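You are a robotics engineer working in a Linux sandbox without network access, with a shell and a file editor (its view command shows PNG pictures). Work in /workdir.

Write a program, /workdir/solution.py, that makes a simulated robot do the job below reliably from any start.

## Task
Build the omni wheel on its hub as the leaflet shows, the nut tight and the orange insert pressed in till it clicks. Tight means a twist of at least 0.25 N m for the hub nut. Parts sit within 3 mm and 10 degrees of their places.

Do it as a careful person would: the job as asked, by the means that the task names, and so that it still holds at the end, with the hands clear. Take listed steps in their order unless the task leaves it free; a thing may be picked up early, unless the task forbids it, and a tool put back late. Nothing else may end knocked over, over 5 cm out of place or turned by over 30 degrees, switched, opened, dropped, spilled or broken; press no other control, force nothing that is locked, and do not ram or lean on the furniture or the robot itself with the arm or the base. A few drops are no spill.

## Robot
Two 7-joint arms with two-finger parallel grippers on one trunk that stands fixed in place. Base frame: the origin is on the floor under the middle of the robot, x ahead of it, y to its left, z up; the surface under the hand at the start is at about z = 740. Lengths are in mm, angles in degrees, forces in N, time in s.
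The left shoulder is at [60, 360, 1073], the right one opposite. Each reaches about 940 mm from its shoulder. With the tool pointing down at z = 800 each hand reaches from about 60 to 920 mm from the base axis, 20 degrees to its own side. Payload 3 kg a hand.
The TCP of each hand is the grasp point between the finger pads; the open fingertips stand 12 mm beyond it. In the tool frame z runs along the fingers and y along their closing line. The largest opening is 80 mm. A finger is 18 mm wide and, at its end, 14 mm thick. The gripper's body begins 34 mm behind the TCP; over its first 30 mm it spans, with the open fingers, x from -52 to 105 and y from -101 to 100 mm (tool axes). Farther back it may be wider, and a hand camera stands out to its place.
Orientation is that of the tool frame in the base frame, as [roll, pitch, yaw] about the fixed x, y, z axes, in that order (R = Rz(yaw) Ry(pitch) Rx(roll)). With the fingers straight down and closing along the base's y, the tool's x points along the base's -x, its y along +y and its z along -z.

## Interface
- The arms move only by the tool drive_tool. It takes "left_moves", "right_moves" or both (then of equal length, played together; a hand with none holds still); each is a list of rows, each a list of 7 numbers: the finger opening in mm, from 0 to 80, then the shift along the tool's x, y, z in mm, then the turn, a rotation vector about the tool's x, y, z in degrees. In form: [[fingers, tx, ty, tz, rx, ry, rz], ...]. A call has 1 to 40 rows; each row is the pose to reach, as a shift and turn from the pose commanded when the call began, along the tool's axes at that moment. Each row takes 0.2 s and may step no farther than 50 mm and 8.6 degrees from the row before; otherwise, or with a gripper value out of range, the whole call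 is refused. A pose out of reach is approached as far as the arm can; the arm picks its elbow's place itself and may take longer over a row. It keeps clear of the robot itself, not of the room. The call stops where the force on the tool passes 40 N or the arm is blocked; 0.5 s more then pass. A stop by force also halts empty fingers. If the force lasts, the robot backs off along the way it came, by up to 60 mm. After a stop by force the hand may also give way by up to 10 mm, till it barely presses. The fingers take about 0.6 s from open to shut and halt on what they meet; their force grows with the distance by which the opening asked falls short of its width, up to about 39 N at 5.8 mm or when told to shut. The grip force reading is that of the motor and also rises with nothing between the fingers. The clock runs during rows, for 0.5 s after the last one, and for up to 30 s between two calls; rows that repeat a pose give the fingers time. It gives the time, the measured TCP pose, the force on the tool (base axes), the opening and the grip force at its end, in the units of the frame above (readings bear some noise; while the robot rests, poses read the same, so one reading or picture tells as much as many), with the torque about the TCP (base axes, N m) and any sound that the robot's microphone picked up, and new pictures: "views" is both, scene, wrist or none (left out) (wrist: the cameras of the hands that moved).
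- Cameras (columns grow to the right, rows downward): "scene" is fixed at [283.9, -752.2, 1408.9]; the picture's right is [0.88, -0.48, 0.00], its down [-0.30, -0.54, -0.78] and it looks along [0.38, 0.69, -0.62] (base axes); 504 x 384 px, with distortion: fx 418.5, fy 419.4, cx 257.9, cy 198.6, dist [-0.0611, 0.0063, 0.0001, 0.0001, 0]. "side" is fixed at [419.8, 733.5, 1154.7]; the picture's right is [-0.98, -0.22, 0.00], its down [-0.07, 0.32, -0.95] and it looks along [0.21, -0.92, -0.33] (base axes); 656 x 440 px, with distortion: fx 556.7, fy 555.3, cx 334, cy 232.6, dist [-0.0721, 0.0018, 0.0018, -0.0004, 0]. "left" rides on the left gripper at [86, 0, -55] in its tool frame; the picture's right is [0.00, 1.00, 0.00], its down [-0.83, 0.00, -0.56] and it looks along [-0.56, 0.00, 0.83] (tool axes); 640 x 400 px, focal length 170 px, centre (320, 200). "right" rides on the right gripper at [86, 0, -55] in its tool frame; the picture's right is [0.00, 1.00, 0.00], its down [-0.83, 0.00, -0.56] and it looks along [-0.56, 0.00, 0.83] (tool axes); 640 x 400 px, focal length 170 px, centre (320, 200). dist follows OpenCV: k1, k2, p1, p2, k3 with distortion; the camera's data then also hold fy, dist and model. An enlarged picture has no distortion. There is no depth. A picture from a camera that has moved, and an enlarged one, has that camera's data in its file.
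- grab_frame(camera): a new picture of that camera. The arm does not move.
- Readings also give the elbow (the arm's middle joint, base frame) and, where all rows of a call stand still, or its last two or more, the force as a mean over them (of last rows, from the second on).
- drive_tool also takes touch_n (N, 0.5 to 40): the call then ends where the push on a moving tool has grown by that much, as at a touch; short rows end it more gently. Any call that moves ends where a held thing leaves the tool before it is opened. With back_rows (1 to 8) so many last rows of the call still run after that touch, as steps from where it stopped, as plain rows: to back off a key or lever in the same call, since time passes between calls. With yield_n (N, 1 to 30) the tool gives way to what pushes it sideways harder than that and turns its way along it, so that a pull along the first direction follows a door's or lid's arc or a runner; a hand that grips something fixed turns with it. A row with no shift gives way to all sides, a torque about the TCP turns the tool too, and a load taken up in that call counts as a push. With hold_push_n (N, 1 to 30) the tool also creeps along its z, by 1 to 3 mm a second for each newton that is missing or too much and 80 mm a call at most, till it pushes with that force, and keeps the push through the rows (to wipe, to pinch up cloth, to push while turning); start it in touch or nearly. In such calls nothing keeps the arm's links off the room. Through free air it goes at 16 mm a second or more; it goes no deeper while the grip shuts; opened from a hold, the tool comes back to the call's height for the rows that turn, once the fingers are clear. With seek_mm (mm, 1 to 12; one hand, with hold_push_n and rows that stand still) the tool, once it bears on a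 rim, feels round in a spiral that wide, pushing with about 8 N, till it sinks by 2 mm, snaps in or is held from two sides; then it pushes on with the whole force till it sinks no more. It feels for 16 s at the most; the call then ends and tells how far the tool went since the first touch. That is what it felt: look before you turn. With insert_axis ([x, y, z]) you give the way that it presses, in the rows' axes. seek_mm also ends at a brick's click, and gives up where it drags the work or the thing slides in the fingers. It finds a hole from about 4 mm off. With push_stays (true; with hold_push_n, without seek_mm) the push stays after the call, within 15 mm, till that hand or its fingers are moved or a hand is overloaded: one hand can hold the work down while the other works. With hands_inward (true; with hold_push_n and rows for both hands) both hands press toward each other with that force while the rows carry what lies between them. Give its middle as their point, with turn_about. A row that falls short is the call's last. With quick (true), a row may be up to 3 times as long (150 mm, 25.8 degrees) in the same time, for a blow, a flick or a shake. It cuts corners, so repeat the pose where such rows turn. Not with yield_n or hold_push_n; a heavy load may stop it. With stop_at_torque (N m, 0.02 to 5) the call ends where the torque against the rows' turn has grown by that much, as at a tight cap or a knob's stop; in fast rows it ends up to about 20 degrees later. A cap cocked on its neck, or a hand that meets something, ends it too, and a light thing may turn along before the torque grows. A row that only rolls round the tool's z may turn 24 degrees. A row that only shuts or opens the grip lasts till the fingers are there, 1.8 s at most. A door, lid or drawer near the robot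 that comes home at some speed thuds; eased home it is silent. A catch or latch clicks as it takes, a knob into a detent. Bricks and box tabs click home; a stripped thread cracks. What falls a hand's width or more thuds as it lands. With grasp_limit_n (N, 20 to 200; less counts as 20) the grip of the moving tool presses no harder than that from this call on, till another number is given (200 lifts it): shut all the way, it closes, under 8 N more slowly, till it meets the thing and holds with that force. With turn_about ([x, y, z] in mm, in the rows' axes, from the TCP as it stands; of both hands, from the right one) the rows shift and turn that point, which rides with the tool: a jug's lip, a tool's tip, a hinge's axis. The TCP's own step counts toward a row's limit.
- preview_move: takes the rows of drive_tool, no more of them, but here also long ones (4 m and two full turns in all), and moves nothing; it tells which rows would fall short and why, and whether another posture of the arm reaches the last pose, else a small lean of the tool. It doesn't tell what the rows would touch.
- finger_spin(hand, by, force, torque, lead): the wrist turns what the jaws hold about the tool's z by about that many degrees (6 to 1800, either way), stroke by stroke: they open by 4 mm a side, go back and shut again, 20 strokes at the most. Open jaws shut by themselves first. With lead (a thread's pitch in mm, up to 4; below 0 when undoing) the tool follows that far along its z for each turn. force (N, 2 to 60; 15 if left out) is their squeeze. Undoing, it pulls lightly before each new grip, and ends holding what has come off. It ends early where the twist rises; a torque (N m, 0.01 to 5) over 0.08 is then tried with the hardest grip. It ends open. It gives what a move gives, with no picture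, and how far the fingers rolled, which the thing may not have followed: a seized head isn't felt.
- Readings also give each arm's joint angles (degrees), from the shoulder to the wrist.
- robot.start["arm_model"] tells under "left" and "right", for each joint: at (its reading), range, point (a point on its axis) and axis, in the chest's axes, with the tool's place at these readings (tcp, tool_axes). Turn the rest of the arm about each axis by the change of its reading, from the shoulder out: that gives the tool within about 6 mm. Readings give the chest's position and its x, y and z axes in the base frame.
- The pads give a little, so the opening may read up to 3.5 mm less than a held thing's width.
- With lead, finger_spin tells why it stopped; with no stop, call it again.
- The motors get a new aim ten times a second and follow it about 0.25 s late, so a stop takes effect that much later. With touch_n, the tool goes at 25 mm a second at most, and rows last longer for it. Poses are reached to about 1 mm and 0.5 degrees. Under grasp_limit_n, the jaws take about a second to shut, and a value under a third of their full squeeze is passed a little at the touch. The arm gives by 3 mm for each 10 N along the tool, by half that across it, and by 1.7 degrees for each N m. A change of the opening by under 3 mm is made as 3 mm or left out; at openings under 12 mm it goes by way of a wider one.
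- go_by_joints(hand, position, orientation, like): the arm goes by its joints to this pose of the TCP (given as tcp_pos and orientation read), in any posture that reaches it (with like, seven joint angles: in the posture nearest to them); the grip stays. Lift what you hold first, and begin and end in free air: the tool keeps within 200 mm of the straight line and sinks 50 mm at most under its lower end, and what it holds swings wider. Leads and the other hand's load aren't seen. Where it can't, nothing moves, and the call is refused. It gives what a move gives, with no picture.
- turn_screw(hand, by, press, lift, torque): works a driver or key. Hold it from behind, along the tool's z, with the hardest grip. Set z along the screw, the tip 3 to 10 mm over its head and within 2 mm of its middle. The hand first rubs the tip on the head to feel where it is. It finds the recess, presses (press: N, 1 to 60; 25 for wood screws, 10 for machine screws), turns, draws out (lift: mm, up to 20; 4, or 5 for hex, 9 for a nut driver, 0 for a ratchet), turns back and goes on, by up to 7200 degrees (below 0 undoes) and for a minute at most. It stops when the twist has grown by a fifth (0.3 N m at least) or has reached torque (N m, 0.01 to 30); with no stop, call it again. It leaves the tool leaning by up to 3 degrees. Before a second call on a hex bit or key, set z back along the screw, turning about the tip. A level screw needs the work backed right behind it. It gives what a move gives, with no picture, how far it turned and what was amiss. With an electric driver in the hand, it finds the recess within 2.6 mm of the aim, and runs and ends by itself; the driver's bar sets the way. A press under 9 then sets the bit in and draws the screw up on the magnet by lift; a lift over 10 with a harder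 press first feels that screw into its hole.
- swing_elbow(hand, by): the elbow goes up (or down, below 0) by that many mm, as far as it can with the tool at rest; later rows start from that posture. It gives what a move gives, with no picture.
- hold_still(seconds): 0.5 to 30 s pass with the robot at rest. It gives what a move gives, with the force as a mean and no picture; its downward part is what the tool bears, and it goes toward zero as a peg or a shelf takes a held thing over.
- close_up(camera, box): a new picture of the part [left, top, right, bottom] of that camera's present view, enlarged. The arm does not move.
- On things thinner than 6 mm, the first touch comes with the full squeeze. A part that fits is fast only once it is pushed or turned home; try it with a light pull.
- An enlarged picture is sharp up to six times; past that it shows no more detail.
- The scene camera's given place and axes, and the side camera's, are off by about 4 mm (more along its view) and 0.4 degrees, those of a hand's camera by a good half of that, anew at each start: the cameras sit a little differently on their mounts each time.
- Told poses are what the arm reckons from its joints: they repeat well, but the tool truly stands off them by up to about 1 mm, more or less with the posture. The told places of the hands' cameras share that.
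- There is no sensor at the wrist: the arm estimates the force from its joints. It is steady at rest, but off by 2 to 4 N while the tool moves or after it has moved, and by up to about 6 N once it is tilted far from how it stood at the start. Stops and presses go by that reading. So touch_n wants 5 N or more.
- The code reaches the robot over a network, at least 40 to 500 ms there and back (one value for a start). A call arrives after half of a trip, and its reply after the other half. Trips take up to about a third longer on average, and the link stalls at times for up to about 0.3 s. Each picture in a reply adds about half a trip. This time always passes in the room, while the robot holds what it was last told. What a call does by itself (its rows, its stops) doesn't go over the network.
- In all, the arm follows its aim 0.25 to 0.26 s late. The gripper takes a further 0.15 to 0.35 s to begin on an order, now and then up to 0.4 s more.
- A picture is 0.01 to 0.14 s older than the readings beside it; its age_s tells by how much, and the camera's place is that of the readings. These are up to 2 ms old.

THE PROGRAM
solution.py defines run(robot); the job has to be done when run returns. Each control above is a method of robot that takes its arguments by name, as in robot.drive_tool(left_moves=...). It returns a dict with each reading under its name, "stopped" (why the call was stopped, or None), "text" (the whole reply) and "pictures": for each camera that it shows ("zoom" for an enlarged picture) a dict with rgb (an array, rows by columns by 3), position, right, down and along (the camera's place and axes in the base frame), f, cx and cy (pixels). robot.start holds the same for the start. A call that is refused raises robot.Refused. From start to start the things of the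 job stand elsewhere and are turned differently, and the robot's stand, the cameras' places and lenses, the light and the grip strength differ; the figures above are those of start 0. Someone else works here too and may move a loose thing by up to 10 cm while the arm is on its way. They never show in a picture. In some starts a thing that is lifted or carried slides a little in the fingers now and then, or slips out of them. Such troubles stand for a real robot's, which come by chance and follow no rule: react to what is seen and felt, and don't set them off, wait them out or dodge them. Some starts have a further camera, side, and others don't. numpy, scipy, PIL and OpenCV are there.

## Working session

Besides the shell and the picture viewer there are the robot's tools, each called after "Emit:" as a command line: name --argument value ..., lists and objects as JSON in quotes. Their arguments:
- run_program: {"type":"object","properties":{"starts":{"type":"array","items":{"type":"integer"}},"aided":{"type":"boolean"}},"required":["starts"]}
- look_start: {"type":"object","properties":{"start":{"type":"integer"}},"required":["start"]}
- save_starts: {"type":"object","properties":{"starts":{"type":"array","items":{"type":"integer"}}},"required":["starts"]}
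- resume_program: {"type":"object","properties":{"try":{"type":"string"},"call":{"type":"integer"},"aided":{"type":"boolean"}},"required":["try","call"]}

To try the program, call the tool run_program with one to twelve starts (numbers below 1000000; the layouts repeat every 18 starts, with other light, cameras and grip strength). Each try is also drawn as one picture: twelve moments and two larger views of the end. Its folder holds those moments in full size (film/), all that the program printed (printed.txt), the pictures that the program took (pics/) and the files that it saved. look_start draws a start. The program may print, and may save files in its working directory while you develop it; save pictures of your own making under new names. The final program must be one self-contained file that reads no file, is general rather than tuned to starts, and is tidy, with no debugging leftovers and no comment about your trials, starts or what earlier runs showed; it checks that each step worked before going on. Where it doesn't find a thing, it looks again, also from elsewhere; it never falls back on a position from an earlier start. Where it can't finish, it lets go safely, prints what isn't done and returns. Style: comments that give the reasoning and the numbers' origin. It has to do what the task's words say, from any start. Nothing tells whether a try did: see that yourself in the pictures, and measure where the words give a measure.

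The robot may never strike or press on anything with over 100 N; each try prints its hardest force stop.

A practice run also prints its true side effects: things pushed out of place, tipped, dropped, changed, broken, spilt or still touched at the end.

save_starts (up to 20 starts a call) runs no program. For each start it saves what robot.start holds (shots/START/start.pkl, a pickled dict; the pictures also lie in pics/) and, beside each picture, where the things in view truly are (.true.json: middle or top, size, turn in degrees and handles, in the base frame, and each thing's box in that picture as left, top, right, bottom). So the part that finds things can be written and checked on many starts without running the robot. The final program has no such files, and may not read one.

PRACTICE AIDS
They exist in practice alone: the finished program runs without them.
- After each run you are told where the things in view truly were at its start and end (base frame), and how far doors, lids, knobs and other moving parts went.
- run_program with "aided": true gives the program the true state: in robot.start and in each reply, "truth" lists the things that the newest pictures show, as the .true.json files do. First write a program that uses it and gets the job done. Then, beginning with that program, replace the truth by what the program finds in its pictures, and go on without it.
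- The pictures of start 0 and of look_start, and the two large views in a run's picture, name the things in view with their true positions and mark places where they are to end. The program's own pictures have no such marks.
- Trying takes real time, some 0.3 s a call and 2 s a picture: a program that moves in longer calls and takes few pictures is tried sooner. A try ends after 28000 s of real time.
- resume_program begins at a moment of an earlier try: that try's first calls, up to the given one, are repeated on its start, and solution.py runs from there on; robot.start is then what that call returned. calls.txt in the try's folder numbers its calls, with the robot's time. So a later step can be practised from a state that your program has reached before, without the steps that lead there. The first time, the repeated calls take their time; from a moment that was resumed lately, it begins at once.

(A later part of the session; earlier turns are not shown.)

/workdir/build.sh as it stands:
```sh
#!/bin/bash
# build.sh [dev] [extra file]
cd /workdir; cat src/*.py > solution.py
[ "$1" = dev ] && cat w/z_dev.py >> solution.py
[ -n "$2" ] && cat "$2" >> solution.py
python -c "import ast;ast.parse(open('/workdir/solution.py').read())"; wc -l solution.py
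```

Emit:
resume_program --try "019_start1" --call 446 --aided true

```text
start 1: the program ran to its end; ended at 944 s after 21 calls; force stops 0; side effects: none; picture: runs/021_start1/film.png
truly, at the start (base frame, mm): white middle plate middle [779.0, 166.0, 755.0], turned -20.0 degrees; blue top plate middle [767.0, -163.0, 749.0], turned -167.0 degrees; red roller middle [849.0, 297.0, 750.0], turned 89.0 degrees; red roller middle [599.0, 70.0, 750.0], turned 163.0 degrees; red roller middle [582.0, -5.0, 750.0], turned 15.0 degrees; red roller middle [458.0, 47.0, 750.0], turned -44.0 degrees; red roller middle [680.0, 300.0, 750.0], turned -121.0 degrees; red roller middle [642.0, 336.0, 750.0], turned 55.0 degrees; red roller middle [566.0, -80.0, 750.0], turned -59.0 degrees; red roller middle [657.0, -101.0, 758.0], turned -96.0 degrees; red roller middle [600.0, -222.0, 758.0], turned -87.0 degrees; red roller middle [658.0, -327.0, 750.0], turned 155.0 degrees; red roller middle [422.0, -201.0, 750.0], turned 58.0 degrees; red roller middle [532.0, -264.0, 750.0], turned 76.0 degrees; hub nut middle [492.0, -68.0, 745.0], turned -34.0 degrees; orange hub insert middle [524.0, -185.0, 749.0], turned 66.0 degrees
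truly, at the end (base frame, mm): white middle plate middle [690.0, 10.0, 788.0], turned -35.0 degrees; blue top plate middle [690.0, 10.0, 804.0], turned -155.0 degrees; red roller middle [742.0, 6.0, 792.0], turned -4.0 degrees; red roller middle [647.0, 40.0, 770.0], turned 145.0 degrees; red roller middle [643.0, -11.0, 770.0], turned 26.0 degrees; red roller middle [694.0, 62.0, 770.0], turned -95.0 degrees; red roller middle [719.0, 53.0, 792.0], turned -125.0 degrees; red roller middle [638.0, 15.0, 792.0], turned -5.0 degrees; red roller middle [686.0, -42.0, 770.0], turned -95.0 degrees; red roller middle [660.0, -32.0, 792.0], turned -125.0 degrees; red roller middle [668.0, 57.0, 792.0], turned 115.0 degrees; red roller middle [712.0, -37.0, 792.0], turned 115.0 degrees; hub nut middle [690.0, 10.0, 818.0], turned -38.0 degrees; orange hub insert middle [524.0, -185.0, 749.0], turned 66.0 degrees; omni wheel hub middle [690.0, 10.0, 791.0], turned -95.0 degrees; left roller board middle [620.0, 185.0, 745.0], turned -90.0 degrees
0, 820.0)]
spin 902.0 z 830.3 yaw -90.7 T [-0.15, 0.01, -0.04] w 71.0 0.1   300.0 [('blue top ', -155.0, 804.0), ('hub nut', 39.0, 819.0)]
back 903.4 z 830.2 yaw -30.3 T [-0.06, -0.08, 0.01] w 60.0 0.2    [('blue top ', -155.0, 804.0), ('hub nut', 39.0, 819.0)]
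shut 906.4 z 830.1 yaw -30.7 T [0.03, -0.05, -0.06] w 46.9 28.7    [('blue top ', -155.0, 804.0), ('hub nut', 39.0, 819.0)]
turn 908.5 z 830.1 yaw -40.5 T [-0.18, -0.04, -0.06] w 46.9 28.9    [('blue top ', -155.0, 804.0), ('hub nut', 29.0, 819.0)]
turn 910.7 z 830.1 yaw -50.6 T [-0.02, -0.06, -0.11] w 46.9 28.8    [('blue top ', -155.0, 804.0), ('hub nut', 19.0, 819.0)]
turn 912.9 z 830.0 yaw -60.5 T [0.14, -0.11, -0.15] w 46.9 29.1    [('blue top ', -155.0, 804.0), ('hub nut', 9.0, 819.0)]
turn 915.0 z 830.1 yaw -70.5 T [-0.25, 0.22, -0.05] w 46.9 29.0    [('blue top ', -155.0, 804.0), ('hub nut', -1.0, 819.0)]
turn 917.1 z 830.1 yaw -80.7 T [-0.03, 0.04, 0.01] w 46.9 28.5    [('blue top ', -155.0, 804.0), ('hub nut', -11.0, 819.0)]
turn 919.3 z 830.0 yaw -90.4 T [-0.08, 0.02, -0.04] w 46.9 29.2    [('blue top ', -155.0, 804.0), ('hub nut', -21.0, 818.0)]
turn 921.5 z 830.0 yaw -100.2 T [0.05, 0.03, 0.15] w 46.9 28.6    [('blue top ', -155.0, 804.0), ('hub nut', -31.0, 818.0)]
turn 923.6 z 830.2 yaw -110.0 T [-0.03, 0.11, 0.26] w 46.9 27.9    [('blue top ', -155.0, 804.0), ('hub nut', -37.0, 818.0)]
turn 925.8 z 830.2 yaw -120.1 T [0.02, 0.05, 0.35] w 46.8 28.3    [('blue top ', -155.0, 804.0), ('hub nut', -37.0, 818.0)]
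turn 928.1 z 830.2 yaw -130.1 T [-0.02, 0.15, 0.07] w 46.6 27.7    [('blue top ', -155.0, 804.0), ('hub nut', -37.0, 818.0)]
turn 930.7 z 830.3 yaw -140.0 T [-0.17, 0.04, 0.33] w 46.9 29.1    [('blue top ', -155.0, 804.0), ('hub nut', -38.0, 818.0)]
turn 932.8 z 830.4 yaw -150.2 T [-0.16, 0.0, 0.28] w 46.8 28.1    [('blue top ', -155.0, 804.0), ('hub nut', -38.0, 818.0)]
turn 935.0 z 830.7 yaw -160.3 T [-0.18, -0.05, 0.24] w 46.6 27.4    [('blue top ', -155.0, 804.0), ('hub nut', -38.0, 818.0)]
turn 937.3 z 830.7 yaw -170.0 T [-0.15, 0.01, 0.42] w 46.8 28.4    [('blue top ', -155.0, 804.0), ('hub nut', -38.0, 818.0)]
turn 939.5 z 830.6 yaw 179.6 T [-0.22, 0.03, 0.23] w 46.6 28.0    [('blue top ', -155.0, 804.0), ('hub nut', -38.0, 818.0)]
turn 941.6 z 830.6 yaw 169.8 T [-0.12, 0.1, 0.31] w 46.4 27.2    [('blue top ', -155.0, 804.0), ('hub nut', -38.0, 818.0)]
open 944.1 z 830.1 yaw 169.3 T [-0.13, -0.03, 0.0] w 60.4 0.1    [('blue top ', -155.0, 804.0), ('hub nut', -38.0, 818.0)]
```

```bash
cd /workdir; cat > w/x_nut.py <<'EOF'

def run(robot):
    def nut(r):
        t = r.get("truth") or []
        t = t.get("things", t) if isinstance(t, dict) else t
        return [x["yaw"] for x in t if x["name"] in ("hub nut",)]
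    def show(tag, r):
        print(tag, r.get("time"), "z", r["right_tcp_pos"][2], "Tz", r["right_torque"][2], r["right_grip_force"], (r.get("stopped") or "")[-25:], r.get("heard") or "", r.get("fingers rolled", ""), nut(r))
    def go(rows, **k):
        return robot.drive_tool(right_moves=rows, views="wrist", **k)
    def spin(by, torque):
        r = robot.finger_spin(hand="right", by=by, force=20, torque=torque, lead=1.5); show(f"spin {torque}", r)
        show("  see", go([[70,0,0,0,0,0,0]]))
    spin(480, 0.25)
    for t in (0.28, 0.33, 0.4):
        spin(45, t)
    show("down", go([[70,0,0,3,0,0,0]]*2))
    for t in (0.4, 0.5, 0.7, 1.5):
        spin(45, t)
    T = []
    go([[0,0,0,0,0,0,0]]*8)
    for k in range(6):
        r = robot.drive_tool(right_moves=[[0,0,0,0,0,0,a] for a in (2.5,5,5,5)]); T.append(r["right_torque"][2])
    print(T, r.get("heard"))
    show("open", go([[60,0,0,0,0,0,0]]*6))
EOF
./build.sh "" w/x_nut.py
```

```text
1551 solution.py
```

Emit:
resume_program --try "019_start1" --call 446 --aided true

```text
start 1: the program ran to its end; ended at 1027 s after 25 calls; force stops 0; side effects: none; picture: runs/022_start1/film.png
truly, at the start (base frame, mm): white middle plate middle [779.0, 166.0, 755.0], turned -20.0 degrees; blue top plate middle [767.0, -163.0, 749.0], turned -167.0 degrees; red roller middle [849.0, 297.0, 750.0], turned 89.0 degrees; red roller middle [599.0, 70.0, 750.0], turned 163.0 degrees; red roller middle [582.0, -5.0, 750.0], turned 15.0 degrees; red roller middle [458.0, 47.0, 750.0], turned -44.0 degrees; red roller middle [680.0, 300.0, 750.0], turned -121.0 degrees; red roller middle [642.0, 336.0, 750.0], turned 55.0 degrees; red roller middle [566.0, -80.0, 750.0], turned -59.0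 degrees; red roller middle [657.0, -101.0, 758.0], turned -96.0 degrees; red roller middle [600.0, -222.0, 758.0], turned -87.0 degrees; red roller middle [658.0, -327.0, 750.0], turned 155.0 degrees; red roller middle [422.0, -201.0, 750.0], turned 58.0 degrees; red roller middle [532.0, -264.0, 750.0], turned 76.0 degrees; hub nut middle [492.0, -68.0, 745.0], turned -34.0 degrees; orange hub insert middle [524.0, -185.0, 749.0], turned 66.0 degrees
truly, at the end (base frame, mm): white middle plate middle [690.0, 10.0, 788.0], turned -35.0 degrees; blue top plate middle [690.0, 10.0, 804.0], turned -155.0 degrees; red roller middle [742.0, 6.0, 792.0], turned -4.0 degrees; red roller middle [647.0, 40.0, 770.0], turned 145.0 degrees; red roller middle [643.0, -12.0, 770.0], turned 25.0 degrees; red roller middle [694.0, 62.0, 770.0], turned -95.0 degrees; red roller middle [719.0, 53.0, 792.0], turned -125.0 degrees; red roller middle [638.0, 14.0, 792.0], turned -5.0 degrees; red roller middle [733.0, -19.0, 770.0], turned -35.0 degrees; red roller middle [686.0, -42.0, 770.0], turned -95.0 degrees; red roller middle [660.0, -33.0, 792.0], turned -124.0 degrees; red roller middle [668.0, 57.0, 792.0], turned 115.0 degrees; red roller middle [712.0, -36.0, 792.0], turned 115.0 degrees; hub nut middle [690.0, 10.0, 818.0], turned -39.0 degrees; orange hub insert middle [524.0, -185.0, 749.0], turned 66.0 degrees; omni wheel hub middle [690.0, 10.0, 791.0], turned -95.0 degrees
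spin 0.25 910.5 z 829.4 Tz -0.14 0.0 e to the torque asked for  377.0 [-34.0]
  see 911.5 z 829.4 Tz -0.14 0.1    [-34.0]
spin 0.28 925.5 z 828.9 Tz -0.05 0.1 e to the torque asked for  10.0 [-33.0]
  see 926.5 z 829.0 Tz -0.07 0.1    [-33.0]
spin 0.33 941.5 z 828.7 Tz -0.01 0.0 e to the torque asked for  16.0 [-36.0]
  see 942.5 z 828.7 Tz -0.01 0.0    [-36.0]
spin 0.4 950.8 z 828.9 Tz -0.12 0.0   45.0 [-37.0]
  see 951.9 z 828.9 Tz -0.12 0.0    [-37.0]
down 953.2 z 826.0 Tz 0.13 0.1    [-37.0]
spin 0.4 961.5 z 825.7 Tz 0.04 0.0   45.0 [-37.0]
  see 962.5 z 825.8 Tz 0.04 0.1    [-37.0]
spin 0.5 978.5 z 826.3 Tz 0.06 0.0   45.0 [-37.0]
  see 979.6 z 826.3 Tz 0.05 0.1    [-37.0]
spin 0.7 994.2 z 826.5 Tz 0.04 0.0   45.0 [-37.0]
  see 995.2 z 826.5 Tz 0.04 0.1    [-37.0]
spin 1.5 1009.5 z 826.3 Tz 0.04 0.0   45.0 [-37.0]
  see 1010.5 z 826.4 Tz 0.05 0.0    [-37.0]
[0.3, 0.24, 0.42, 0.27, 0.14, 0.24] None
open 1026.2 z 826.5 Tz 0.01 0.1    [-39.0]
```

Emit:
resume_program --try "019_start2" --call 380 --aided true

```text
start 2: the program ran to its end; ended at 920 s after 25 calls; force stops 0; side effects: none; picture: runs/023_start2/film.png
truly, at the start (base frame, mm): white middle plate middle [774.0, 202.0, 755.0], turned 90.0 degrees; blue top plate middle [749.0, -185.0, 749.0], turned 177.0 degrees; red roller middle [484.0, -108.0, 750.0], turned -74.0 degrees; red roller middle [465.0, 101.0, 750.0], turned 32.0 degrees; red roller middle [596.0, 273.0, 750.0], turned 86.0 degrees; red roller middle [672.0, 269.0, 750.0], turned 100.0 degrees; red roller middle [785.0, 62.0, 750.0], turned 168.0 degrees; red roller middle [538.0, 47.0, 750.0], turned -135.0 degrees; red roller middle [738.0, -291.0, 750.0], turned -78.0 degrees; red roller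 middle [810.0, -344.0, 750.0], turned -48.0 degrees; red roller middle [563.0, -358.0, 750.0], turned -22.0 degrees; red roller middle [798.0, -6.0, 750.0], turned -49.0 degrees; red roller middle [468.0, 8.0, 750.0], turned 83.0 degrees; red roller middle [562.0, -1.0, 750.0], turned 83.0 degrees; hub nut middle [413.0, -151.0, 745.0], turned 93.0 degrees; orange hub insert middle [816.0, -85.0, 749.0], turned 101.0 degrees
truly, at the end (base frame, mm): white middle plate middle [690.0, -40.0, 788.0], turned 85.0 degrees; blue top plate middle [690.0, -40.0, 804.0], turned -155.0 degrees; red roller middle [694.0, 12.0, 770.0], turned -95.0 degrees; red roller middle [719.0, 3.0, 792.0], turned 55.0 degrees; red roller middle [638.0, -36.0, 792.0], turned 175.0 degrees; red roller middle [661.0, -83.0, 792.0], turned -124.0 degrees; red roller middle [647.0, -11.0, 770.0], turned 146.0 degrees; red roller middle [643.0, -63.0, 770.0], turned -155.0 degrees; red roller middle [737.0, -18.0, 770.0], turned 25.0 degrees; red roller middle [713.0, -86.0, 792.0], turned -64.0 degrees; red roller middle [742.0, -43.0, 792.0], turned -5.0 degrees; red roller middle [668.0, 7.0, 792.0], turned -65.0 degrees; red roller middle [733.0, -69.0, 770.0], turned 146.0 degrees; red roller middle [686.0, -92.0, 770.0], turned 85.0 degrees; hub nut middle [690.0, -40.0, 818.0], turned 78.0 degrees; orange hub insert middle [536.0, 125.0, 749.0], turned 120.0 degrees
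spin 0.25 785.4 z 830.2 Tz -0.14 0.1 e to the torque asked for  387.0 [90.0]
  see 787.0 z 830.2 Tz -0.15 0.1    [90.0]
spin 0.28 804.0 z 830.3 Tz -0.12 0.0 e to the torque asked for  2.0 [90.0]
  see 805.1 z 830.2 Tz -0.12 0.2    [90.0]
spin 0.33 820.9 z 830.7 Tz -0.11 0.0 e to the torque asked for  10.0 [88.0]
  see 821.9 z 830.7 Tz -0.12 0.0    [88.0]
spin 0.4 838.7 z 831.1 Tz -0.11 0.0 e to the torque asked for  27.0 [88.0]
  see 839.8 z 831.1 Tz -0.11 0.0    [88.0]
down 841.1 z 827.7 Tz 0.07 0.0    [88.0]
spin 0.4 857.5 z 828.0 Tz 0.01 0.0 e to the torque asked for  25.0 [87.0]
  see 858.5 z 828.0 Tz 0.01 0.1    [87.0]
spin 0.5 868.2 z 828.2 Tz 0.11 0.0   45.0 [85.0]
  see 869.3 z 828.5 Tz 0.1 0.2    [85.0]
spin 0.7 886.0 z 828.6 Tz -0.06 0.0   45.0 [85.0]
  see 887.0 z 828.6 Tz -0.06 0.0    [85.0]
spin 1.5 903.2 z 828.5 Tz -0.02 0.0   45.0 [85.0]
  see 904.2 z 828.5 Tz -0.01 0.1    [85.0]
[0.55, 0.69, 0.54, 0.43, 0.49, 0.44] None
open 919.9 z 828.5 Tz -0.11 0.1    [78.0]
```

```bash
cd /workdir; sed -n 150,215p runs/019_start3/log.txt | cut -c1-200 | grep -v " find "; grep -E "^(30[0-9]|31[0-6]|36[0-9]) " runs/019_start3/joints.txt | cut -c1-200
```

```text
[ 281  433.7]    fit roller 0.97 [717.02  55.22 792.6 ] h150.9 t0.2 d[ 0.06 -0.04  0.26][ 0.    0.16 -0.11]
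[ 282  433.7] PICK roller left c1.0 w30 o37.0 [518.14 339.74 750.21] h7.2 t0.0 -> [742.57  11.4  796.15] lean [ 0. -0.] [ 0. -0.] yaw -83 -179
[ 284  437.4]    fit roller 1.00 [517.83 339.34 749.85] h6.5 t0.1 d[-0.36 -0.35 -0.36][-0.   -0.13 -0.64]
[ 286  440.0]    aligned [-0.1  -0.34  0.45][0.3  0.   0.15]
[ 288  443.5]    got w28.6 held [-0.38  0.   14.75]
[ 290  448.1]    fit roller 1.00 [744.78  10.7  816.07] h91.2 t0.1 d[ 0.38 -1.44 -0.28][ 0.   -0.11  0.08]
[ 290  448.1]    held [ 1.06 -0.38 15.03] [ 0.09 -0.09 89.92]
[ 291  448.1]    fit white plate 0.65 [691.92  10.01 773.11] h31.0 t0.1 d[ 0.64 -0.96 -0.33][-0.11 -0.09  0.  ]
[ 295  451.6]    aligned [ 0.29 -0.04  0.22][0.15 0.1  0.31]
[ 295  451.6]    from [742.8  10.6 819.7]
[ 296  454.0]    lowered by 11.7 f5: [743.   10.9 809.9]
[ 299  457.1]    fit roller 0.96 [743.46  10.82 792.5 ] h90.9 t0.2 d[-0.1   0.1   0.07][-0.    0.06 -0.09]
[ 302  464.5] PICK roller right c2.2 w30 o37.0 [822.21 -64.62 750.71] h100.6 t0.0 -> [717.49 -33.81 796.15] lean [  2.95 -15.73] [ 0. -0.] yaw -169 121
[ 305  472.4]    fit roller 1.00 [821.56 -64.89 749.9 ] h99.0 t0.3 d[-0.15  0.68 -0.81][ 0.01  0.28 -1.58]
[ 314  480.4] TROUBLE the right hand fell short
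[ 319  491.6]    fit white plate 0.82 [690.1   10.37 773.77] h31.1 t0.2 d[-0.73  0.27  0.32][-0.12 -0.12  0.12]
[ 319  491.6]    fit roller 0.73 [715.2   56.14 792.55] h150.9 t0.1 d[ 0.09 -0.51 -0.45][ 0.   -0.19 -0.22]
[ 319  491.6]    fit roller 0.69 [663.72  54.71 792.75] h-148.6 t0.4 d[-0.35  0.14 -0.11][ 0.   -0.47  0.25]
[ 319  491.6]    fit roller 0.75 [638.56   9.63 792.66] h-88.7 t0.3 d[-0.24  0.21 -0.17][-0.    0.31  0.19]
[ 319  491.6]    fit roller 0.73 [665.44 -34.89 792.93] h-28.7 t0.2 d[ 0.32  0.17 -0.01][-0.    0.39  0.19]
[ 319  491.6]    fit roller 0.09 [716.72 -36.83 793.01] h33.6 t0.3 d[-1.56 -2.5  -0.07][ 0.   -0.17  2.47]
[ 319  491.6]    fit roller 0.67 [741.76  11.35 792.71] h91.4 t0.4 d[-0.03 -0.02 -0.4 ][0.   0.33 0.26]
[ 344  527.2] survey 4 leaflet 857.2050587932226
[ 346  540.3] PICK roller right c2.2 w30 o37.0 [822.23 -64.39 750.7 ] h99.6 t0.0 -> [717.59 -33.75 796.15] lean [  2.67 -15.77] [ 0. -0.] yaw -170 121
[ 349  548.1]    fit roller 1.00 [821.56 -64.52 749.99] h99.0 t0.2 d[-0.01  0.69 -0.71][ 0.    0.23 -0.58]
[ 358  556.9] TROUBLE the right hand fell short
[ 363  568.0]    fit white plate 0.82 [689.96  10.44 773.99] h31.1 t0.1 d[-0.82  0.41  0.54][-0.07 -0.09  0.01]
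[ 363  568.0]    fit roller 0.75 [715.03  56.16 792.8 ] h151.0 t0.2 d[ 0.1  -0.46 -0.43][ 0.   -0.28 -0.08]
[ 363  568.0]    fit roller 0.67 [663.57  54.71 793.03] h-148.4 t0.2 d[-0.31  0.19 -0.1 ][ 0.   -0.29  0.48]
[ 363  568.0]    fit roller 0.75 [638.44   9.71 792.98] h-88.9 t0.2 d[-0.27  0.21 -0.11][ 0.    0.14 -0.01]
[ 363  568.0]    fit roller 0.73 [665.31 -34.8  793.09] h-28.9 t0.2 d[ 0.3   0.2  -0.06][-0.    0.33 -0.03]
[ 363  568.0]    fit roller 0.10 [716.95 -36.53 793.18] h34.0 t0.2 d[-1.14 -2.48 -0.07][ 0.   -0.08  2.92]
[ 363  568.0]    fit roller 0.67 [741.65  11.45 792.88] h91.3 t0.4 d[-0.   -0.04 -0.41][0.   0.39 0.21]
[ 369  577.6] TROUBLE the right hand did not arrive: it fell short
[ 373  587.8]    fit white plate 0.83 [690.15  10.4  773.48] h31.1 t0.2 d[-0.68  0.28  0.04][-0.07 -0.16 -0.05]
[ 373  587.8]    fit roller 0.73 [715.27  56.31 792.32] h150.9 t0.4 d[ 0.18 -0.66 -0.46][-0.    0.22 -0.15]
[ 373  587.8]    fit roller 0.68 [663.8   54.82 792.48] h-148.7 t0.4 d[-0.41  0.07 -0.15][ 0.   -0.55  0.26]
[ 373  587.8]    fit roller 0.75 [638.54   9.73 792.52] h-88.9 t0.2 d[-0.3   0.14 -0.01][ 0.   -0.15 -0.01]
[ 373  587.8]    fit roller 0.75 [665.42 -34.88 792.46] h-28.9 t0.2 d[ 0.3   0.14 -0.12][-0.    0.    0.03]
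[ 373  587.8]    fit roller 0.10 [719.05 -35.24 792.75] h37.0 t0.4 d[ 1.24 -2.33 -0.  ][ 0.01 -0.21  5.97]
[ 373  587.8]    fit roller 0.64 [741.85  11.4  792.46] h91.1 t0.6 d[ 0.04 -0.06 -0.38][0.   0.59 0.08]
[ 398  623.8] survey 4 leaflet 857.2050587932226
[ 400  637.6] PICK roller right c2.2 w30 o37.0 [822.16 -64.55 750.87] h100.0 t0.0 -> [717.56 -33.77 796.15] lean [  2.78 -15.76] [ 0. -0.] yaw -170 121
[ 403  645.2]    fit roller 1.00 [821.54 -64.78 749.91] h99.0 t0.2 d[-0.12  0.65 -0.96][ 0.    0.18 -0.99]
[ 412  653.6] TROUBLE the right hand fell short
[ 418  665.5]    fit white plate 0.83 [690.04  10.44 773.6 ] h31.1 t0.2 d[-0.76  0.37  0.16][-0.09 -0.17  0.03]
[ 418  665.5]    fit roller 0.74 [715.13  56.27 792.45] h150.9 t0.1 d[ 0.12 -0.58 -0.45][ 0.   -0.23 -0.18]
[ 418  665.5]    fit roller 0.74 [663.64  54.84 792.59] h-148.6 t0.3 d[-0.39  0.07 -0.13][ 0.   -0.44  0.32]
[ 418  665.5]    fit roller 0.75 [638.42   9.71 792.53] h-88.7 t0.3 d[-0.27  0.14 -0.1 ][-0.    0.21  0.16]
[ 418  665.5]    fit roller 0.74 [665.33 -34.87 792.73] h-28.8 t0.2 d[0.31 0.13 0.02][-0.    0.38  0.14]
[ 418  665.5]    fit roller 0.10 [718.92 -35.13 792.9 ] h37.0 t0.4 d[ 1.24 -2.27  0.01][ 0.   -0.21  5.9 ]
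[ 418  665.5]    fit roller 0.69 [741.8   11.39 792.5 ] h91.4 t0.3 d[-0.04 -0.13 -0.47][0.   0.24 0.25]
[ 424  675.0] TROUBLE the right hand did not arrive: it fell short
300 drive_tool 462.7 ([450.6, 406.6, 1018.8], [179.9, 0.1, 152.8], [-24.1, -24.3, 17.2, 150.9, 8.8, 52.6, -40.8], 34.8, 0.1, [-1.1, -0.3, -0.3])
301 drive_tool 464.5 ([400.6, 479.8, 1050.2], [180.0, -0.2, 179.8], [-32.7, -32.9, 12.8, 153.0, 7.9, 59.6, -26.1], 34.8, 0.0, [-1.8, -0.1, 0.0])
303 drive_tool 470.0 ([725.1, -154.4, 864.1], [-172.1, -9.4, -30.5], [153.6, -51.2, -129.0, 98.9, -57.9, 44.7, -99.5], 37.8, 0.1, [-0.5, -0.2, 2.5])
304 drive_tool 472.4 ([815.4, -67.1, 816.6], [-179.9, -16.2, 10.2], [163.9, -94.4, -95.0, 63.2, -101.9, 70.7, -140.6], 37.8, 0.1, [-0.1, -0.5, 1.8])
306 drive_tool 473.4 ([811.9, -66.0, 799.8], [-179.9, -16.3, 9.2], [163.6, -98.5, -91.5, 63.6, -107.5, 72.2, -139.4], 37.8, 0.1, [1.0, -1.9, 2.4])
307 drive_tool 474.6 ([811.1, -66.6, 791.6], [-179.9, -16.3, 9.2], [163.6, -99.0, -92.0, 63.4, -107.7, 71.5, -139.4], 37.8, 0.2, [0.5, 0.0, 3.0])
308 drive_tool 475.8 ([811.2, -68.5, 782.8], [-179.9, -16.3, 9.2], [163.6, -99.6, -92.5, 63.1, -107.9, 70.8, -139.5], 37.8, 0.1, [0.2, -0.5, 2.7])
309 drive_tool 476.6 ([811.0, -68.4, 782.0], [-179.9, -16.3, 9.2], [163.6, -99.6, -92.5, 63.0, -107.9, 70.7, -139.5], 37.8, 0.0, [0.9, -0.5, 2.8])
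310 drive_tool 477.4 ([810.9, -68.6, 781.2], [-179.9, -16.3, 9.1], [163.7, -99.7, -92.6, 62.9, -107.9, 70.6, -139.6], 37.8, 0.0, [0.5, -0.2, 2.4])
311 drive_tool 478.1 ([810.8, -68.4, 781.0], [-179.9, -16.3, 9.2], [163.7, -99.7, -92.6, 62.9, -108.0, 70.6, -139.6], 37.8, 0.1, [0.7, -0.1, 2.6])
312 drive_tool 478.9 ([810.5, -68.1, 780.4], [-179.9, -16.3, 8.6], [163.6, -99.6, -92.7, 63.1, -108.1, 70.7, -138.8], 37.8, 0.0, [1.0, -1.0, 1.5])
313 drive_tool 479.7 ([810.5, -68.0, 780.5], [-179.9, -16.3, 8.7], [163.6, -99.6, -92.7, 63.1, -108.0, 70.7, -138.9], 37.8, 0.1, [0.9, -1.1, 1.6])
314 drive_tool 480.4 ([810.5, -68.4, 779.0], [-179.5, -16.2, 9.0], [163.5, -99.8, -92.7, 63.0, -107.8, 70.3, -139.5], 37.8, 0.0, [0.8, 0.1, 1.7])
315 drive_tool 481.8 ([806.0, -68.8, 795.0], [-179.6, -16.2, 9.0], [162.7, -92.8, -100.2, 65.7, -99.2, 67.0, -137.4], 37.8, 0.1, [1.0, -0.7, 1.8])
316 drive_tool 486.0 ([678.8, -18.6, 907.0], [-170.7, 3.5, -79.3], [153.0, -79.3, -95.6, 92.8, -85.2, 75.7, -34.7], 37.8, 0.1, [0.9, 0.0, 0.6])
360 drive_tool 562.4 ([679.2, -18.4, 907.5], [-170.9, 3.6, -79.6], [153.1, -80.1, -94.9, 92.4, -85.7, 76.6, -34.6], 37.8, 0.0, [1.2, -0.9, 0.4])
362 drive_tool 568.0 ([660.4, 14.6, 906.6], [170.5, 3.8, 140.1], [156.6, -76.8, -97.6, 92.8, -83.8, 74.1, 108.6], 37.8, 0.0, [0.6, 0.5, 1.2])
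364 drive_tool 572.2 ([450.3, -110.9, 969.9], [179.9, -0.1, -179.7], [123.9, -74.5, -78.8, 135.5, -71.1, 86.6, 80.0], 37.8, 0.1, [1.0, -0.8, 0.1])
366 drive_tool 574.8 ([619.5, -110.2, 969.8], [179.8, 0.0, 180.0], [138.2, -74.1, -87.0, 105.6, -73.8, 88.4, 64.0], 37.8, 0.1, [0.0, 1.1, 0.1])
368 drive_tool 576.9 ([781.6, -110.9, 970.1], [-179.9, -0.4, -180.0], [163.9, -78.8, -91.5, 58.1, -79.5, 94.9, 42.3], 37.8, 0.0, [0.3, 0.2, 0.8])
369 drive_tool 577.6 ([781.7, -110.9, 969.9], [-179.7, -0.2, -180.0], [163.9, -78.8, -91.6, 58.4, -79.7, 94.8, 42.5], 37.8, 0.1, [1.1, 0.1, 0.7])
```

```bash
cd /workdir; for s in 4 5 10; do echo == $s; grep -n -E "TROUBLE|  !|preview|PICK" runs/019_start$s/log.txt | sed 's/the commanded pose now lies on the row.s line, as far along as the tool got//' | cut -c1-230; done
```

```text
== 4
9:[  44   90.5] PICK roller left c0.9 w30 o37.0 [661.8   -9.21 757.76] h97.2 t0.0 -> [734.4  135.4  773.67] lean [ 1.   -7.94] [-2.    3.46] yaw -173 -150
12:[  50  121.7] TROUBLE the fingers closed to 0.0 mm on the roller
27:[  82  182.1] PICK roller right c0.0 w20 o30 [712.64  -3.82 750.53] h94.6 t0.0 -> [ 508.   -180.    749.67] lean [ 0. -0.] [ 0. -0.] yaw 95 90
32:[  91  222.0]    ! drive_tool stopped in row 14 (right hand): the force on the tool changed by as much as was asked;  None [-3.4, 1.0, -1.1] [0.6, 0.0, 2.6]
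35:[  94  225.8] PICK roller right c1.2 w30 o37.0 [556.51  57.03 749.36] h42.8 t0.0 -> [644.87 135.37 773.67] lean [ 0. -0.] [-2.   -3.46] yaw -47 -30
46:[ 118  265.3] PICK roller left c1.2 w30 o37.0 [659.59 298.62 756.87] h106.4 t0.0 -> [734.39 135.42 773.67] lean [ 0. -0.] [-2.    3.46] yaw -164 -150
57:[ 139  296.4] PICK roller left c1.4 w30 o37.0 [456.04 111.41 749.59] h36.7 t0.0 -> [689.53 161.22 773.67] lean [ 0. -0.] [-4.   -0.01] yaw -53 -90
60:[ 145  309.1] TROUBLE the fingers closed to 34.0 mm on the roller
75:[ 178  367.5] PICK roller right c1.2 w30 o37.0 [458.15 110.1  748.99] h37.9 t0.0 -> [689.71  57.82 773.67] lean [ 0. -0.] [4. 0.] yaw 128 90
86:[ 194  402.9] PICK roller right c1.4 w30 o37.0 [490.79 -26.21 749.47] h7.6 t0.0 -> [644.92  83.59 773.67] lean [ 0. -0.] [ 2.01 -3.46] yaw 98 30
95:[ 212  428.2]    ! drive_tool stopped in row 6 (right hand): the force on the tool changed by as much as was asked;  None [-2.9, 1.8, 0.3] [0.9, -0.5, 2.3]
104:[ 225  446.6] PICK roller left c1.2 w30 o37.0 [686.35 398.84 749.24] h173.4 t0.0 -> [689.75 161.22 773.67] lean [ 0. -0.] [-4.    0.01] yaw -97 -90
115:[ 240  470.0] PICK roller left c3.1 w30 o37.0 [531.14 367.35 749.07] h134.0 t0.0 -> [734.37  83.58 773.67] lean [ 0. -0.] [2.01 3.46] yaw -136 150
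126:[ 257  495.9] PICK roller left c3.3 w30 o37.0 [817.32  92.14 749.07] h56.2 t0.0 -> [456.    96.   749.67] lean [-6.67 -9.97] [ 0. -0.] yaw -34 -45
131:[ 266  521.2]    ! drive_tool stopped in row 14 (left hand): the force on the tool changed by as much as was asked;  None [-1.6, 0.5, 0.5] [0.2, 0.7, 0.5]
141:[ 271  529.5] PICK white plate left c0.1 w42 o54 [755.57 274.63 739.58] h28.5 t0.0 -> [689.65 109.52 772.97] lean [ 0. -0.] [ 0. -0.] yaw 28 30
143:[ 273  533.9] TROUBLE the white plate is no longer where it was
165:[ 308  611.8] PICK white plate left c0.0 w42 o54 [763.93 226.1  739.34] h29.3 t0.0 -> [689.65 109.52 772.97] lean [ 0. -0.] [ 0. -0.] yaw -151 -150
175:[ 327  644.4] PICK roller left c0.1 w30 o37.0 [455.07  95.27 749.18] h46.1 t0.0 -> [664.15 154.49 795.67] lean [ 0. -0.] [ 0. -0.] yaw -44 -60
178:[ 333  657.5] TROUBLE the fingers closed to 34.5 mm on the roller
192:[ 365  715.3] PICK roller right c0.3 w30 o37.0 [454.46  94.3  748.96] h46.7 t0.0 -> [663.45  64.95 795.67] lean [ 0. -0.] [ 0. -0.] yaw 137 60
203:[ 387  759.6] PICK roller right c0.9 w30 o37.0 [432.11 -64.57 750.56] h130.9 t0.0 -> [637.95 109.88 795.67] lean [ 0. -0.] [ 0. -0.] yaw 41 -0
214:[ 405  791.5] PICK roller left c0.8 w30 o37.0 [ 508.11 -180.28  750.1 ] h90.8 t0.0 -> [715.79 154.12 795.67] lean [ 0. -0.] [ 0. -0.] yaw -179 -120
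225:[ 421  819.7] PICK roller left c0.8 w30 o37.0 [522.36 433.85 748.75] h38.5 t4.1 -> [664.1  154.47 795.67] lean [-2.48  3.22] [ 0. -0.] yaw -52 -60
228:[ 427  831.4]    ! drive_tool stopped in row 2 (left hand): the force on the tool passed its limit at 40 N (the readings are from after the stop); the commanded pose is now the measured one None [-2.2, 0.6, -1.2] [0.4, 0.6, 1.
237:[ 437  844.5] PICK roller left c2.0 w30 o37.0 [ 551.16 -251.39  749.43] h114.7 t0.0 -> [741.35 109.15 795.67] lean [ 1.67 -3.63] [ 0. -0.] yaw -155 180
248:[ 457  876.8] PICK roller left c7.3 w30 o37.0 [788.28 393.05 749.25] h106.6 t0.0 -> [715.32  64.64 795.67] lean [ 0. -0.] [ 0. -0.] yaw 17 -60
251:[ 463  891.5]    ! drive_tool stopped in row 7 (left hand): the force on the tool changed by as much as was asked;  None [-2.2, -0.5, -0.6] [0.3, -0.6, 0.0]
252:[ 463  891.5] TROUBLE the hand met something on its way down to the roller
== 5
9:[  45  120.2] PICK insert right c1.3 w25 o37 [800.43 -25.96 738.33] h-31.8 t0.0 -> [456.   -16.   740.05] lean [  6.62 -12.34] [12.12 -7.  ] yaw 28 60
16:[  58  157.5] PICK roller left c2.3 w20 o30 [796.52  51.12 748.3 ] h147.0 t0.0 -> [440.   -16.   750.05] lean [-4.36 -6.71] [-5.66 -5.66] yaw -33 -45
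23:[  69  185.5] PICK roller left c0.6 w30 o37.0 [560.86  -8.13 748.9 ] h81.8 t0.0 -> [645.33  36.27 774.05] lean [ 0. -0.] [-2.   -3.46] yaw -8 -30
34:[  87  214.4] PICK roller left c0.5 w30 o37.0 [630.12 153.43 756.84] h6.8 t0.0 -> [690.09  62.07 774.05] lean [ 0. -0.] [-4.  0.] yaw -83 -90
45:[ 110  250.2] PICK roller left c0.7 w30 o37.0 [484.83  55.75 748.85] h48.9 t0.0 -> [645.98 -16.63 774.05] lean [ 0. -0.] [ 2.09 -3.41] yaw -41 31
56:[ 127  279.9] PICK roller left c0.6 w30 o37.0 [490.39 -80.82 748.48] h147.0 t0.0 -> [734.67  36.52 774.05] lean [ 0. -0.] [-2.02  3.45] yaw -123 -150
59:[ 134  296.8] TROUBLE the fingers closed to 34.2 mm on the roller
74:[ 167  364.9] PICK roller right c0.6 w30 o37.0 [492.21 -78.95 748.28] h146.3 t4.7 -> [690.74 -41.33 774.05] lean [2.67 3.87] [4.   0.05] yaw 56 91
85:[ 183  402.1] PICK roller right c0.7 w30 o37.0 [ 542.16 -173.18  750.51] h168.2 t0.0 -> [735.19 -14.88 774.05] lean [ 0. -0.] [1.95 3.49] yaw 78 151
96:[ 200  437.5] PICK roller left c0.6 w30 o37.0 [493.33 167.06 749.91] h74.6 t0.0 -> [734.53  36.76 774.05] lean [ 0. -0.] [-2.04  3.44] yaw 165 -149
99:[ 208  456.6] TROUBLE the fingers closed to 34.0 mm on the roller
114:[ 243  541.8] PICK roller left c0.6 w30 o37.0 [495.6  166.51 749.08] h73.5 t0.0 -> [734.45  36.88 774.05] lean [ 0. -0.] [-2.05  3.43] yaw 164 -149
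117:[ 251  560.6] TROUBLE the fingers closed to 34.0 mm on the roller
132:[ 285  646.8] PICK roller left c0.6 w30 o37.0 [495.31 165.54 749.52] h74.1 t0.0 -> [734.47  36.86 774.05] lean [ 0. -0.] [-2.05  3.43] yaw 164 -149
150:[ 309  691.1] PICK white plate left c0.0 w42 o54 [764.41 208.01 739.39] h35.7 t0.0 -> [690.07  10.37 773.35] lean [ 0. -0.] [ 0. -0.] yaw -174 -179
158:[ 324  725.0]    ! drive_tool stopped in row 13 (left hand): the force on the tool changed by as much as was asked;  None [-0.8, -0.3, -1.6] [0.1, -0.6, -0.7]
164:[ 331  734.0] PICK roller left c0.0 w30 o37.0 [438.17 -19.36 748.98] h135.0 t0.0 -> [714.92  55.7  796.05] lean [ 0. -0.] [ 0. -0.] yaw -135 -119
167:[ 337  747.7] TROUBLE the fingers closed to 34.2 mm on the roller
181:[ 371  817.7] PICK roller right c0.1 w30 o37.0 [437.56 -18.82 748.4 ] h135.7 t0.0 -> [665.26 -34.99 796.05] lean [ 0. -0.] [ 0. -0.] yaw 46 61
184:[ 377  843.5] TROUBLE the fingers closed to 34.2 mm on the roller
== 10
9:[  45  126.5] PICK roller right c13.3 w20 o34 [853.84 -19.44 752.07] h161.2 t0.0 -> [508.  104.  749.9] lean [  5.9 -26.6] [-23.07  -6.62] yaw 176 106
12:[  51  142.4]    ! drive_tool stopped in row 7 (right hand): the force on the tool changed by as much as was asked;  None [-0.4, 1.6, -1.1] [0.3, 1.1, 0.9]
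15:[  54  153.6]    ! drive_tool stopped in row 14 (right hand): the force on the tool changed by as much as was asked;  None [-0.9, 2.0, -0.9] [0.0, 0.9, 0.8]
18:[  59  169.0] PICK roller left c9.2 w20 o30 [837.6   41.23 752.06] h51.6 t0.0 -> [492.  176.  749.9] lean [ -9.93 -12.55] [ 0. -0.] yaw -128 -135
21:[  64  182.8]    ! drive_tool stopped in row 7 (left hand): the force on the tool changed by as much as was asked;  None [-1.0, 1.3, 0.2] [-1.0, -0.3, -0.3]
26:[  71  207.0] PICK roller right c0.0 w20 o30 [ 713.4  -104.33  759.32] h72.8 t0.0 -> [440.  -28.  749.9] lean [ 0. -0.] [ 0. -0.] yaw 73 90
31:[  79  229.0]    ! drive_tool stopped in row 14 (right hand): the force on the tool changed by as much as was asked;  None [-2.4, 1.1, -0.6] [-1.8, 1.1, 1.8]
34:[  82  233.3] PICK roller right c0.5 w30 o37.0 [584.03 -45.4  749.9 ] h-134.6 t0.0 -> [695.68  35.49 773.9 ] lean [ 0. -0.] [-2.   -3.46] yaw -45 -30
45:[ 104  275.0] PICK roller left c0.5 w30 o37.0 [670.83 213.53 757.68] h22.2 t0.0 -> [740.39  61.34 773.9 ] lean [ 0. -0.] [-4.   -0.01] yaw -68 -90
56:[ 119  301.6] PICK roller left c1.0 w30 o37.0 [575.12 150.14 749.3 ] h163.1 t0.0 -> [695.74 -16.31 773.9 ] lean [ 0. -0.] [ 2.01 -3.46] yaw -107 30
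59:[ 127  316.6]    ! drive_tool stopped in row 2 (left hand): the force on the tool passed its limit at 40 N (the readings are from after the stop); the commanded pose is now the measured one None [-1.8, 0.1, -1.5] [-0.5, 0.7, -1
68:[ 142  344.7] PICK roller right c0.7 w30 o37.0 [509.89 -60.01 750.95] h85.7 t0.0 -> [740.5  -42.06 773.9 ] lean [ 0. -0.] [4. 0.] yaw 176 90
79:[ 161  385.5] PICK roller left c3.5 w30 o37.0 [ 535.75 -164.51  749.54] h19.8 t0.0 -> [785.06  35.78 773.9 ] lean [ 0. -0.] [ 0. -0.] yaw -70 -150
88:[ 176  416.6]    ! drive_tool stopped in row 9 (left hand): the force on the tool changed by as much as was asked;  None [-0.1, 0.7, 0.5] [-0.8, 0.8, 0.0]
91:[ 182  429.2] PICK roller right c7.6 w30 o37.0 [ 677.43 -288.31  749.15] h127.5 t0.0 -> [785.27 -16.14 773.9 ] lean [ 0. -0.] [-1.99 -3.47] yaw 38 150
109:[ 205  478.4] PICK white plate left c0.6 w42 o54 [828.86 169.75 740.24] h48.8 t0.0 -> [740.46   9.64 773.2 ] lean [-3.96 -4.51] [-5.18 -3.03] yaw -41 -60
119:[ 225  523.1] PICK roller right c0.2 w30 o37.0 [ 737.7  -296.95  749.27] h20.9 t0.0 -> [688.76   9.45 795.9 ] lean [ 0. -0.] [ 0. -0.] yaw -69 0
130:[ 244  555.2] PICK roller right c0.1 w30 o37.0 [ 460.39 -127.26  749.9 ] h179.9 t0.0 -> [714.94 -35.32 795.9 ] lean [ 0. -0.] [ 0. -0.] yaw 90 60
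133:[ 250  569.9] TROUBLE the fingers closed to 34.1 mm on the roller
147:[ 282  633.4] PICK roller left c0.0 w30 o37.0 [ 459.35 -126.63  749.91] h16.9 t0.0 -> [714.21  54.18 795.9 ] lean [ 0. -0.] [ 0. -0.] yaw -73 -59
150:[ 290  661.2] TROUBLE the fingers closed to 34.1 mm on the roller
164:[ 323  729.4] PICK roller right c0.2 w30 o37.0 [ 459.64 -126.99  751.05] h16.6 t0.0 -> [714.88 -35.29 795.9 ] lean [ 0. -0.] [ 0. -0.] yaw 107 60
175:[ 344  781.0] PICK roller left c0.1 w30 o37.0 [535.97 253.12 749.35] h58.1 t0.0 -> [714.07  54.1  795.9 ] lean [ 0. -0.] [ 0. -0.] yaw -32 -59
178:[ 350  794.2] TROUBLE the fingers closed to 34.1 mm on the roller
192:[ 383  872.7] PICK roller left c0.1 w30 o37.0 [537.62 252.   748.4 ] h58.7 t0.0 -> [714.33  54.25 795.9 ] lean [ 0. -0.] [ 0. -0.] yaw -31 -60
203:[ 405  908.2] PICK roller left c0.3 w30 o37.0 [ 522.71 -234.84  749.66] h44.7 t0.0 -> [766.06  54.55 795.9 ] lean [ 0. -0.] [ 0. -0.] yaw 135 -120
206:[ 412  926.0] TROUBLE the fingers closed to 34.1 mm on the roller
220:[ 445  998.5] PICK roller right c0.6 w30 o37.0 [ 523.46 -236.6   749.78] h44.9 t0.0 -> [766.63 -34.95 795.9 ] lean [ 0. -0.] [ 0. -0.] yaw 135 120
223:[ 453 1027.7] TROUBLE the fingers closed to 34.1 mm on the roller
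```

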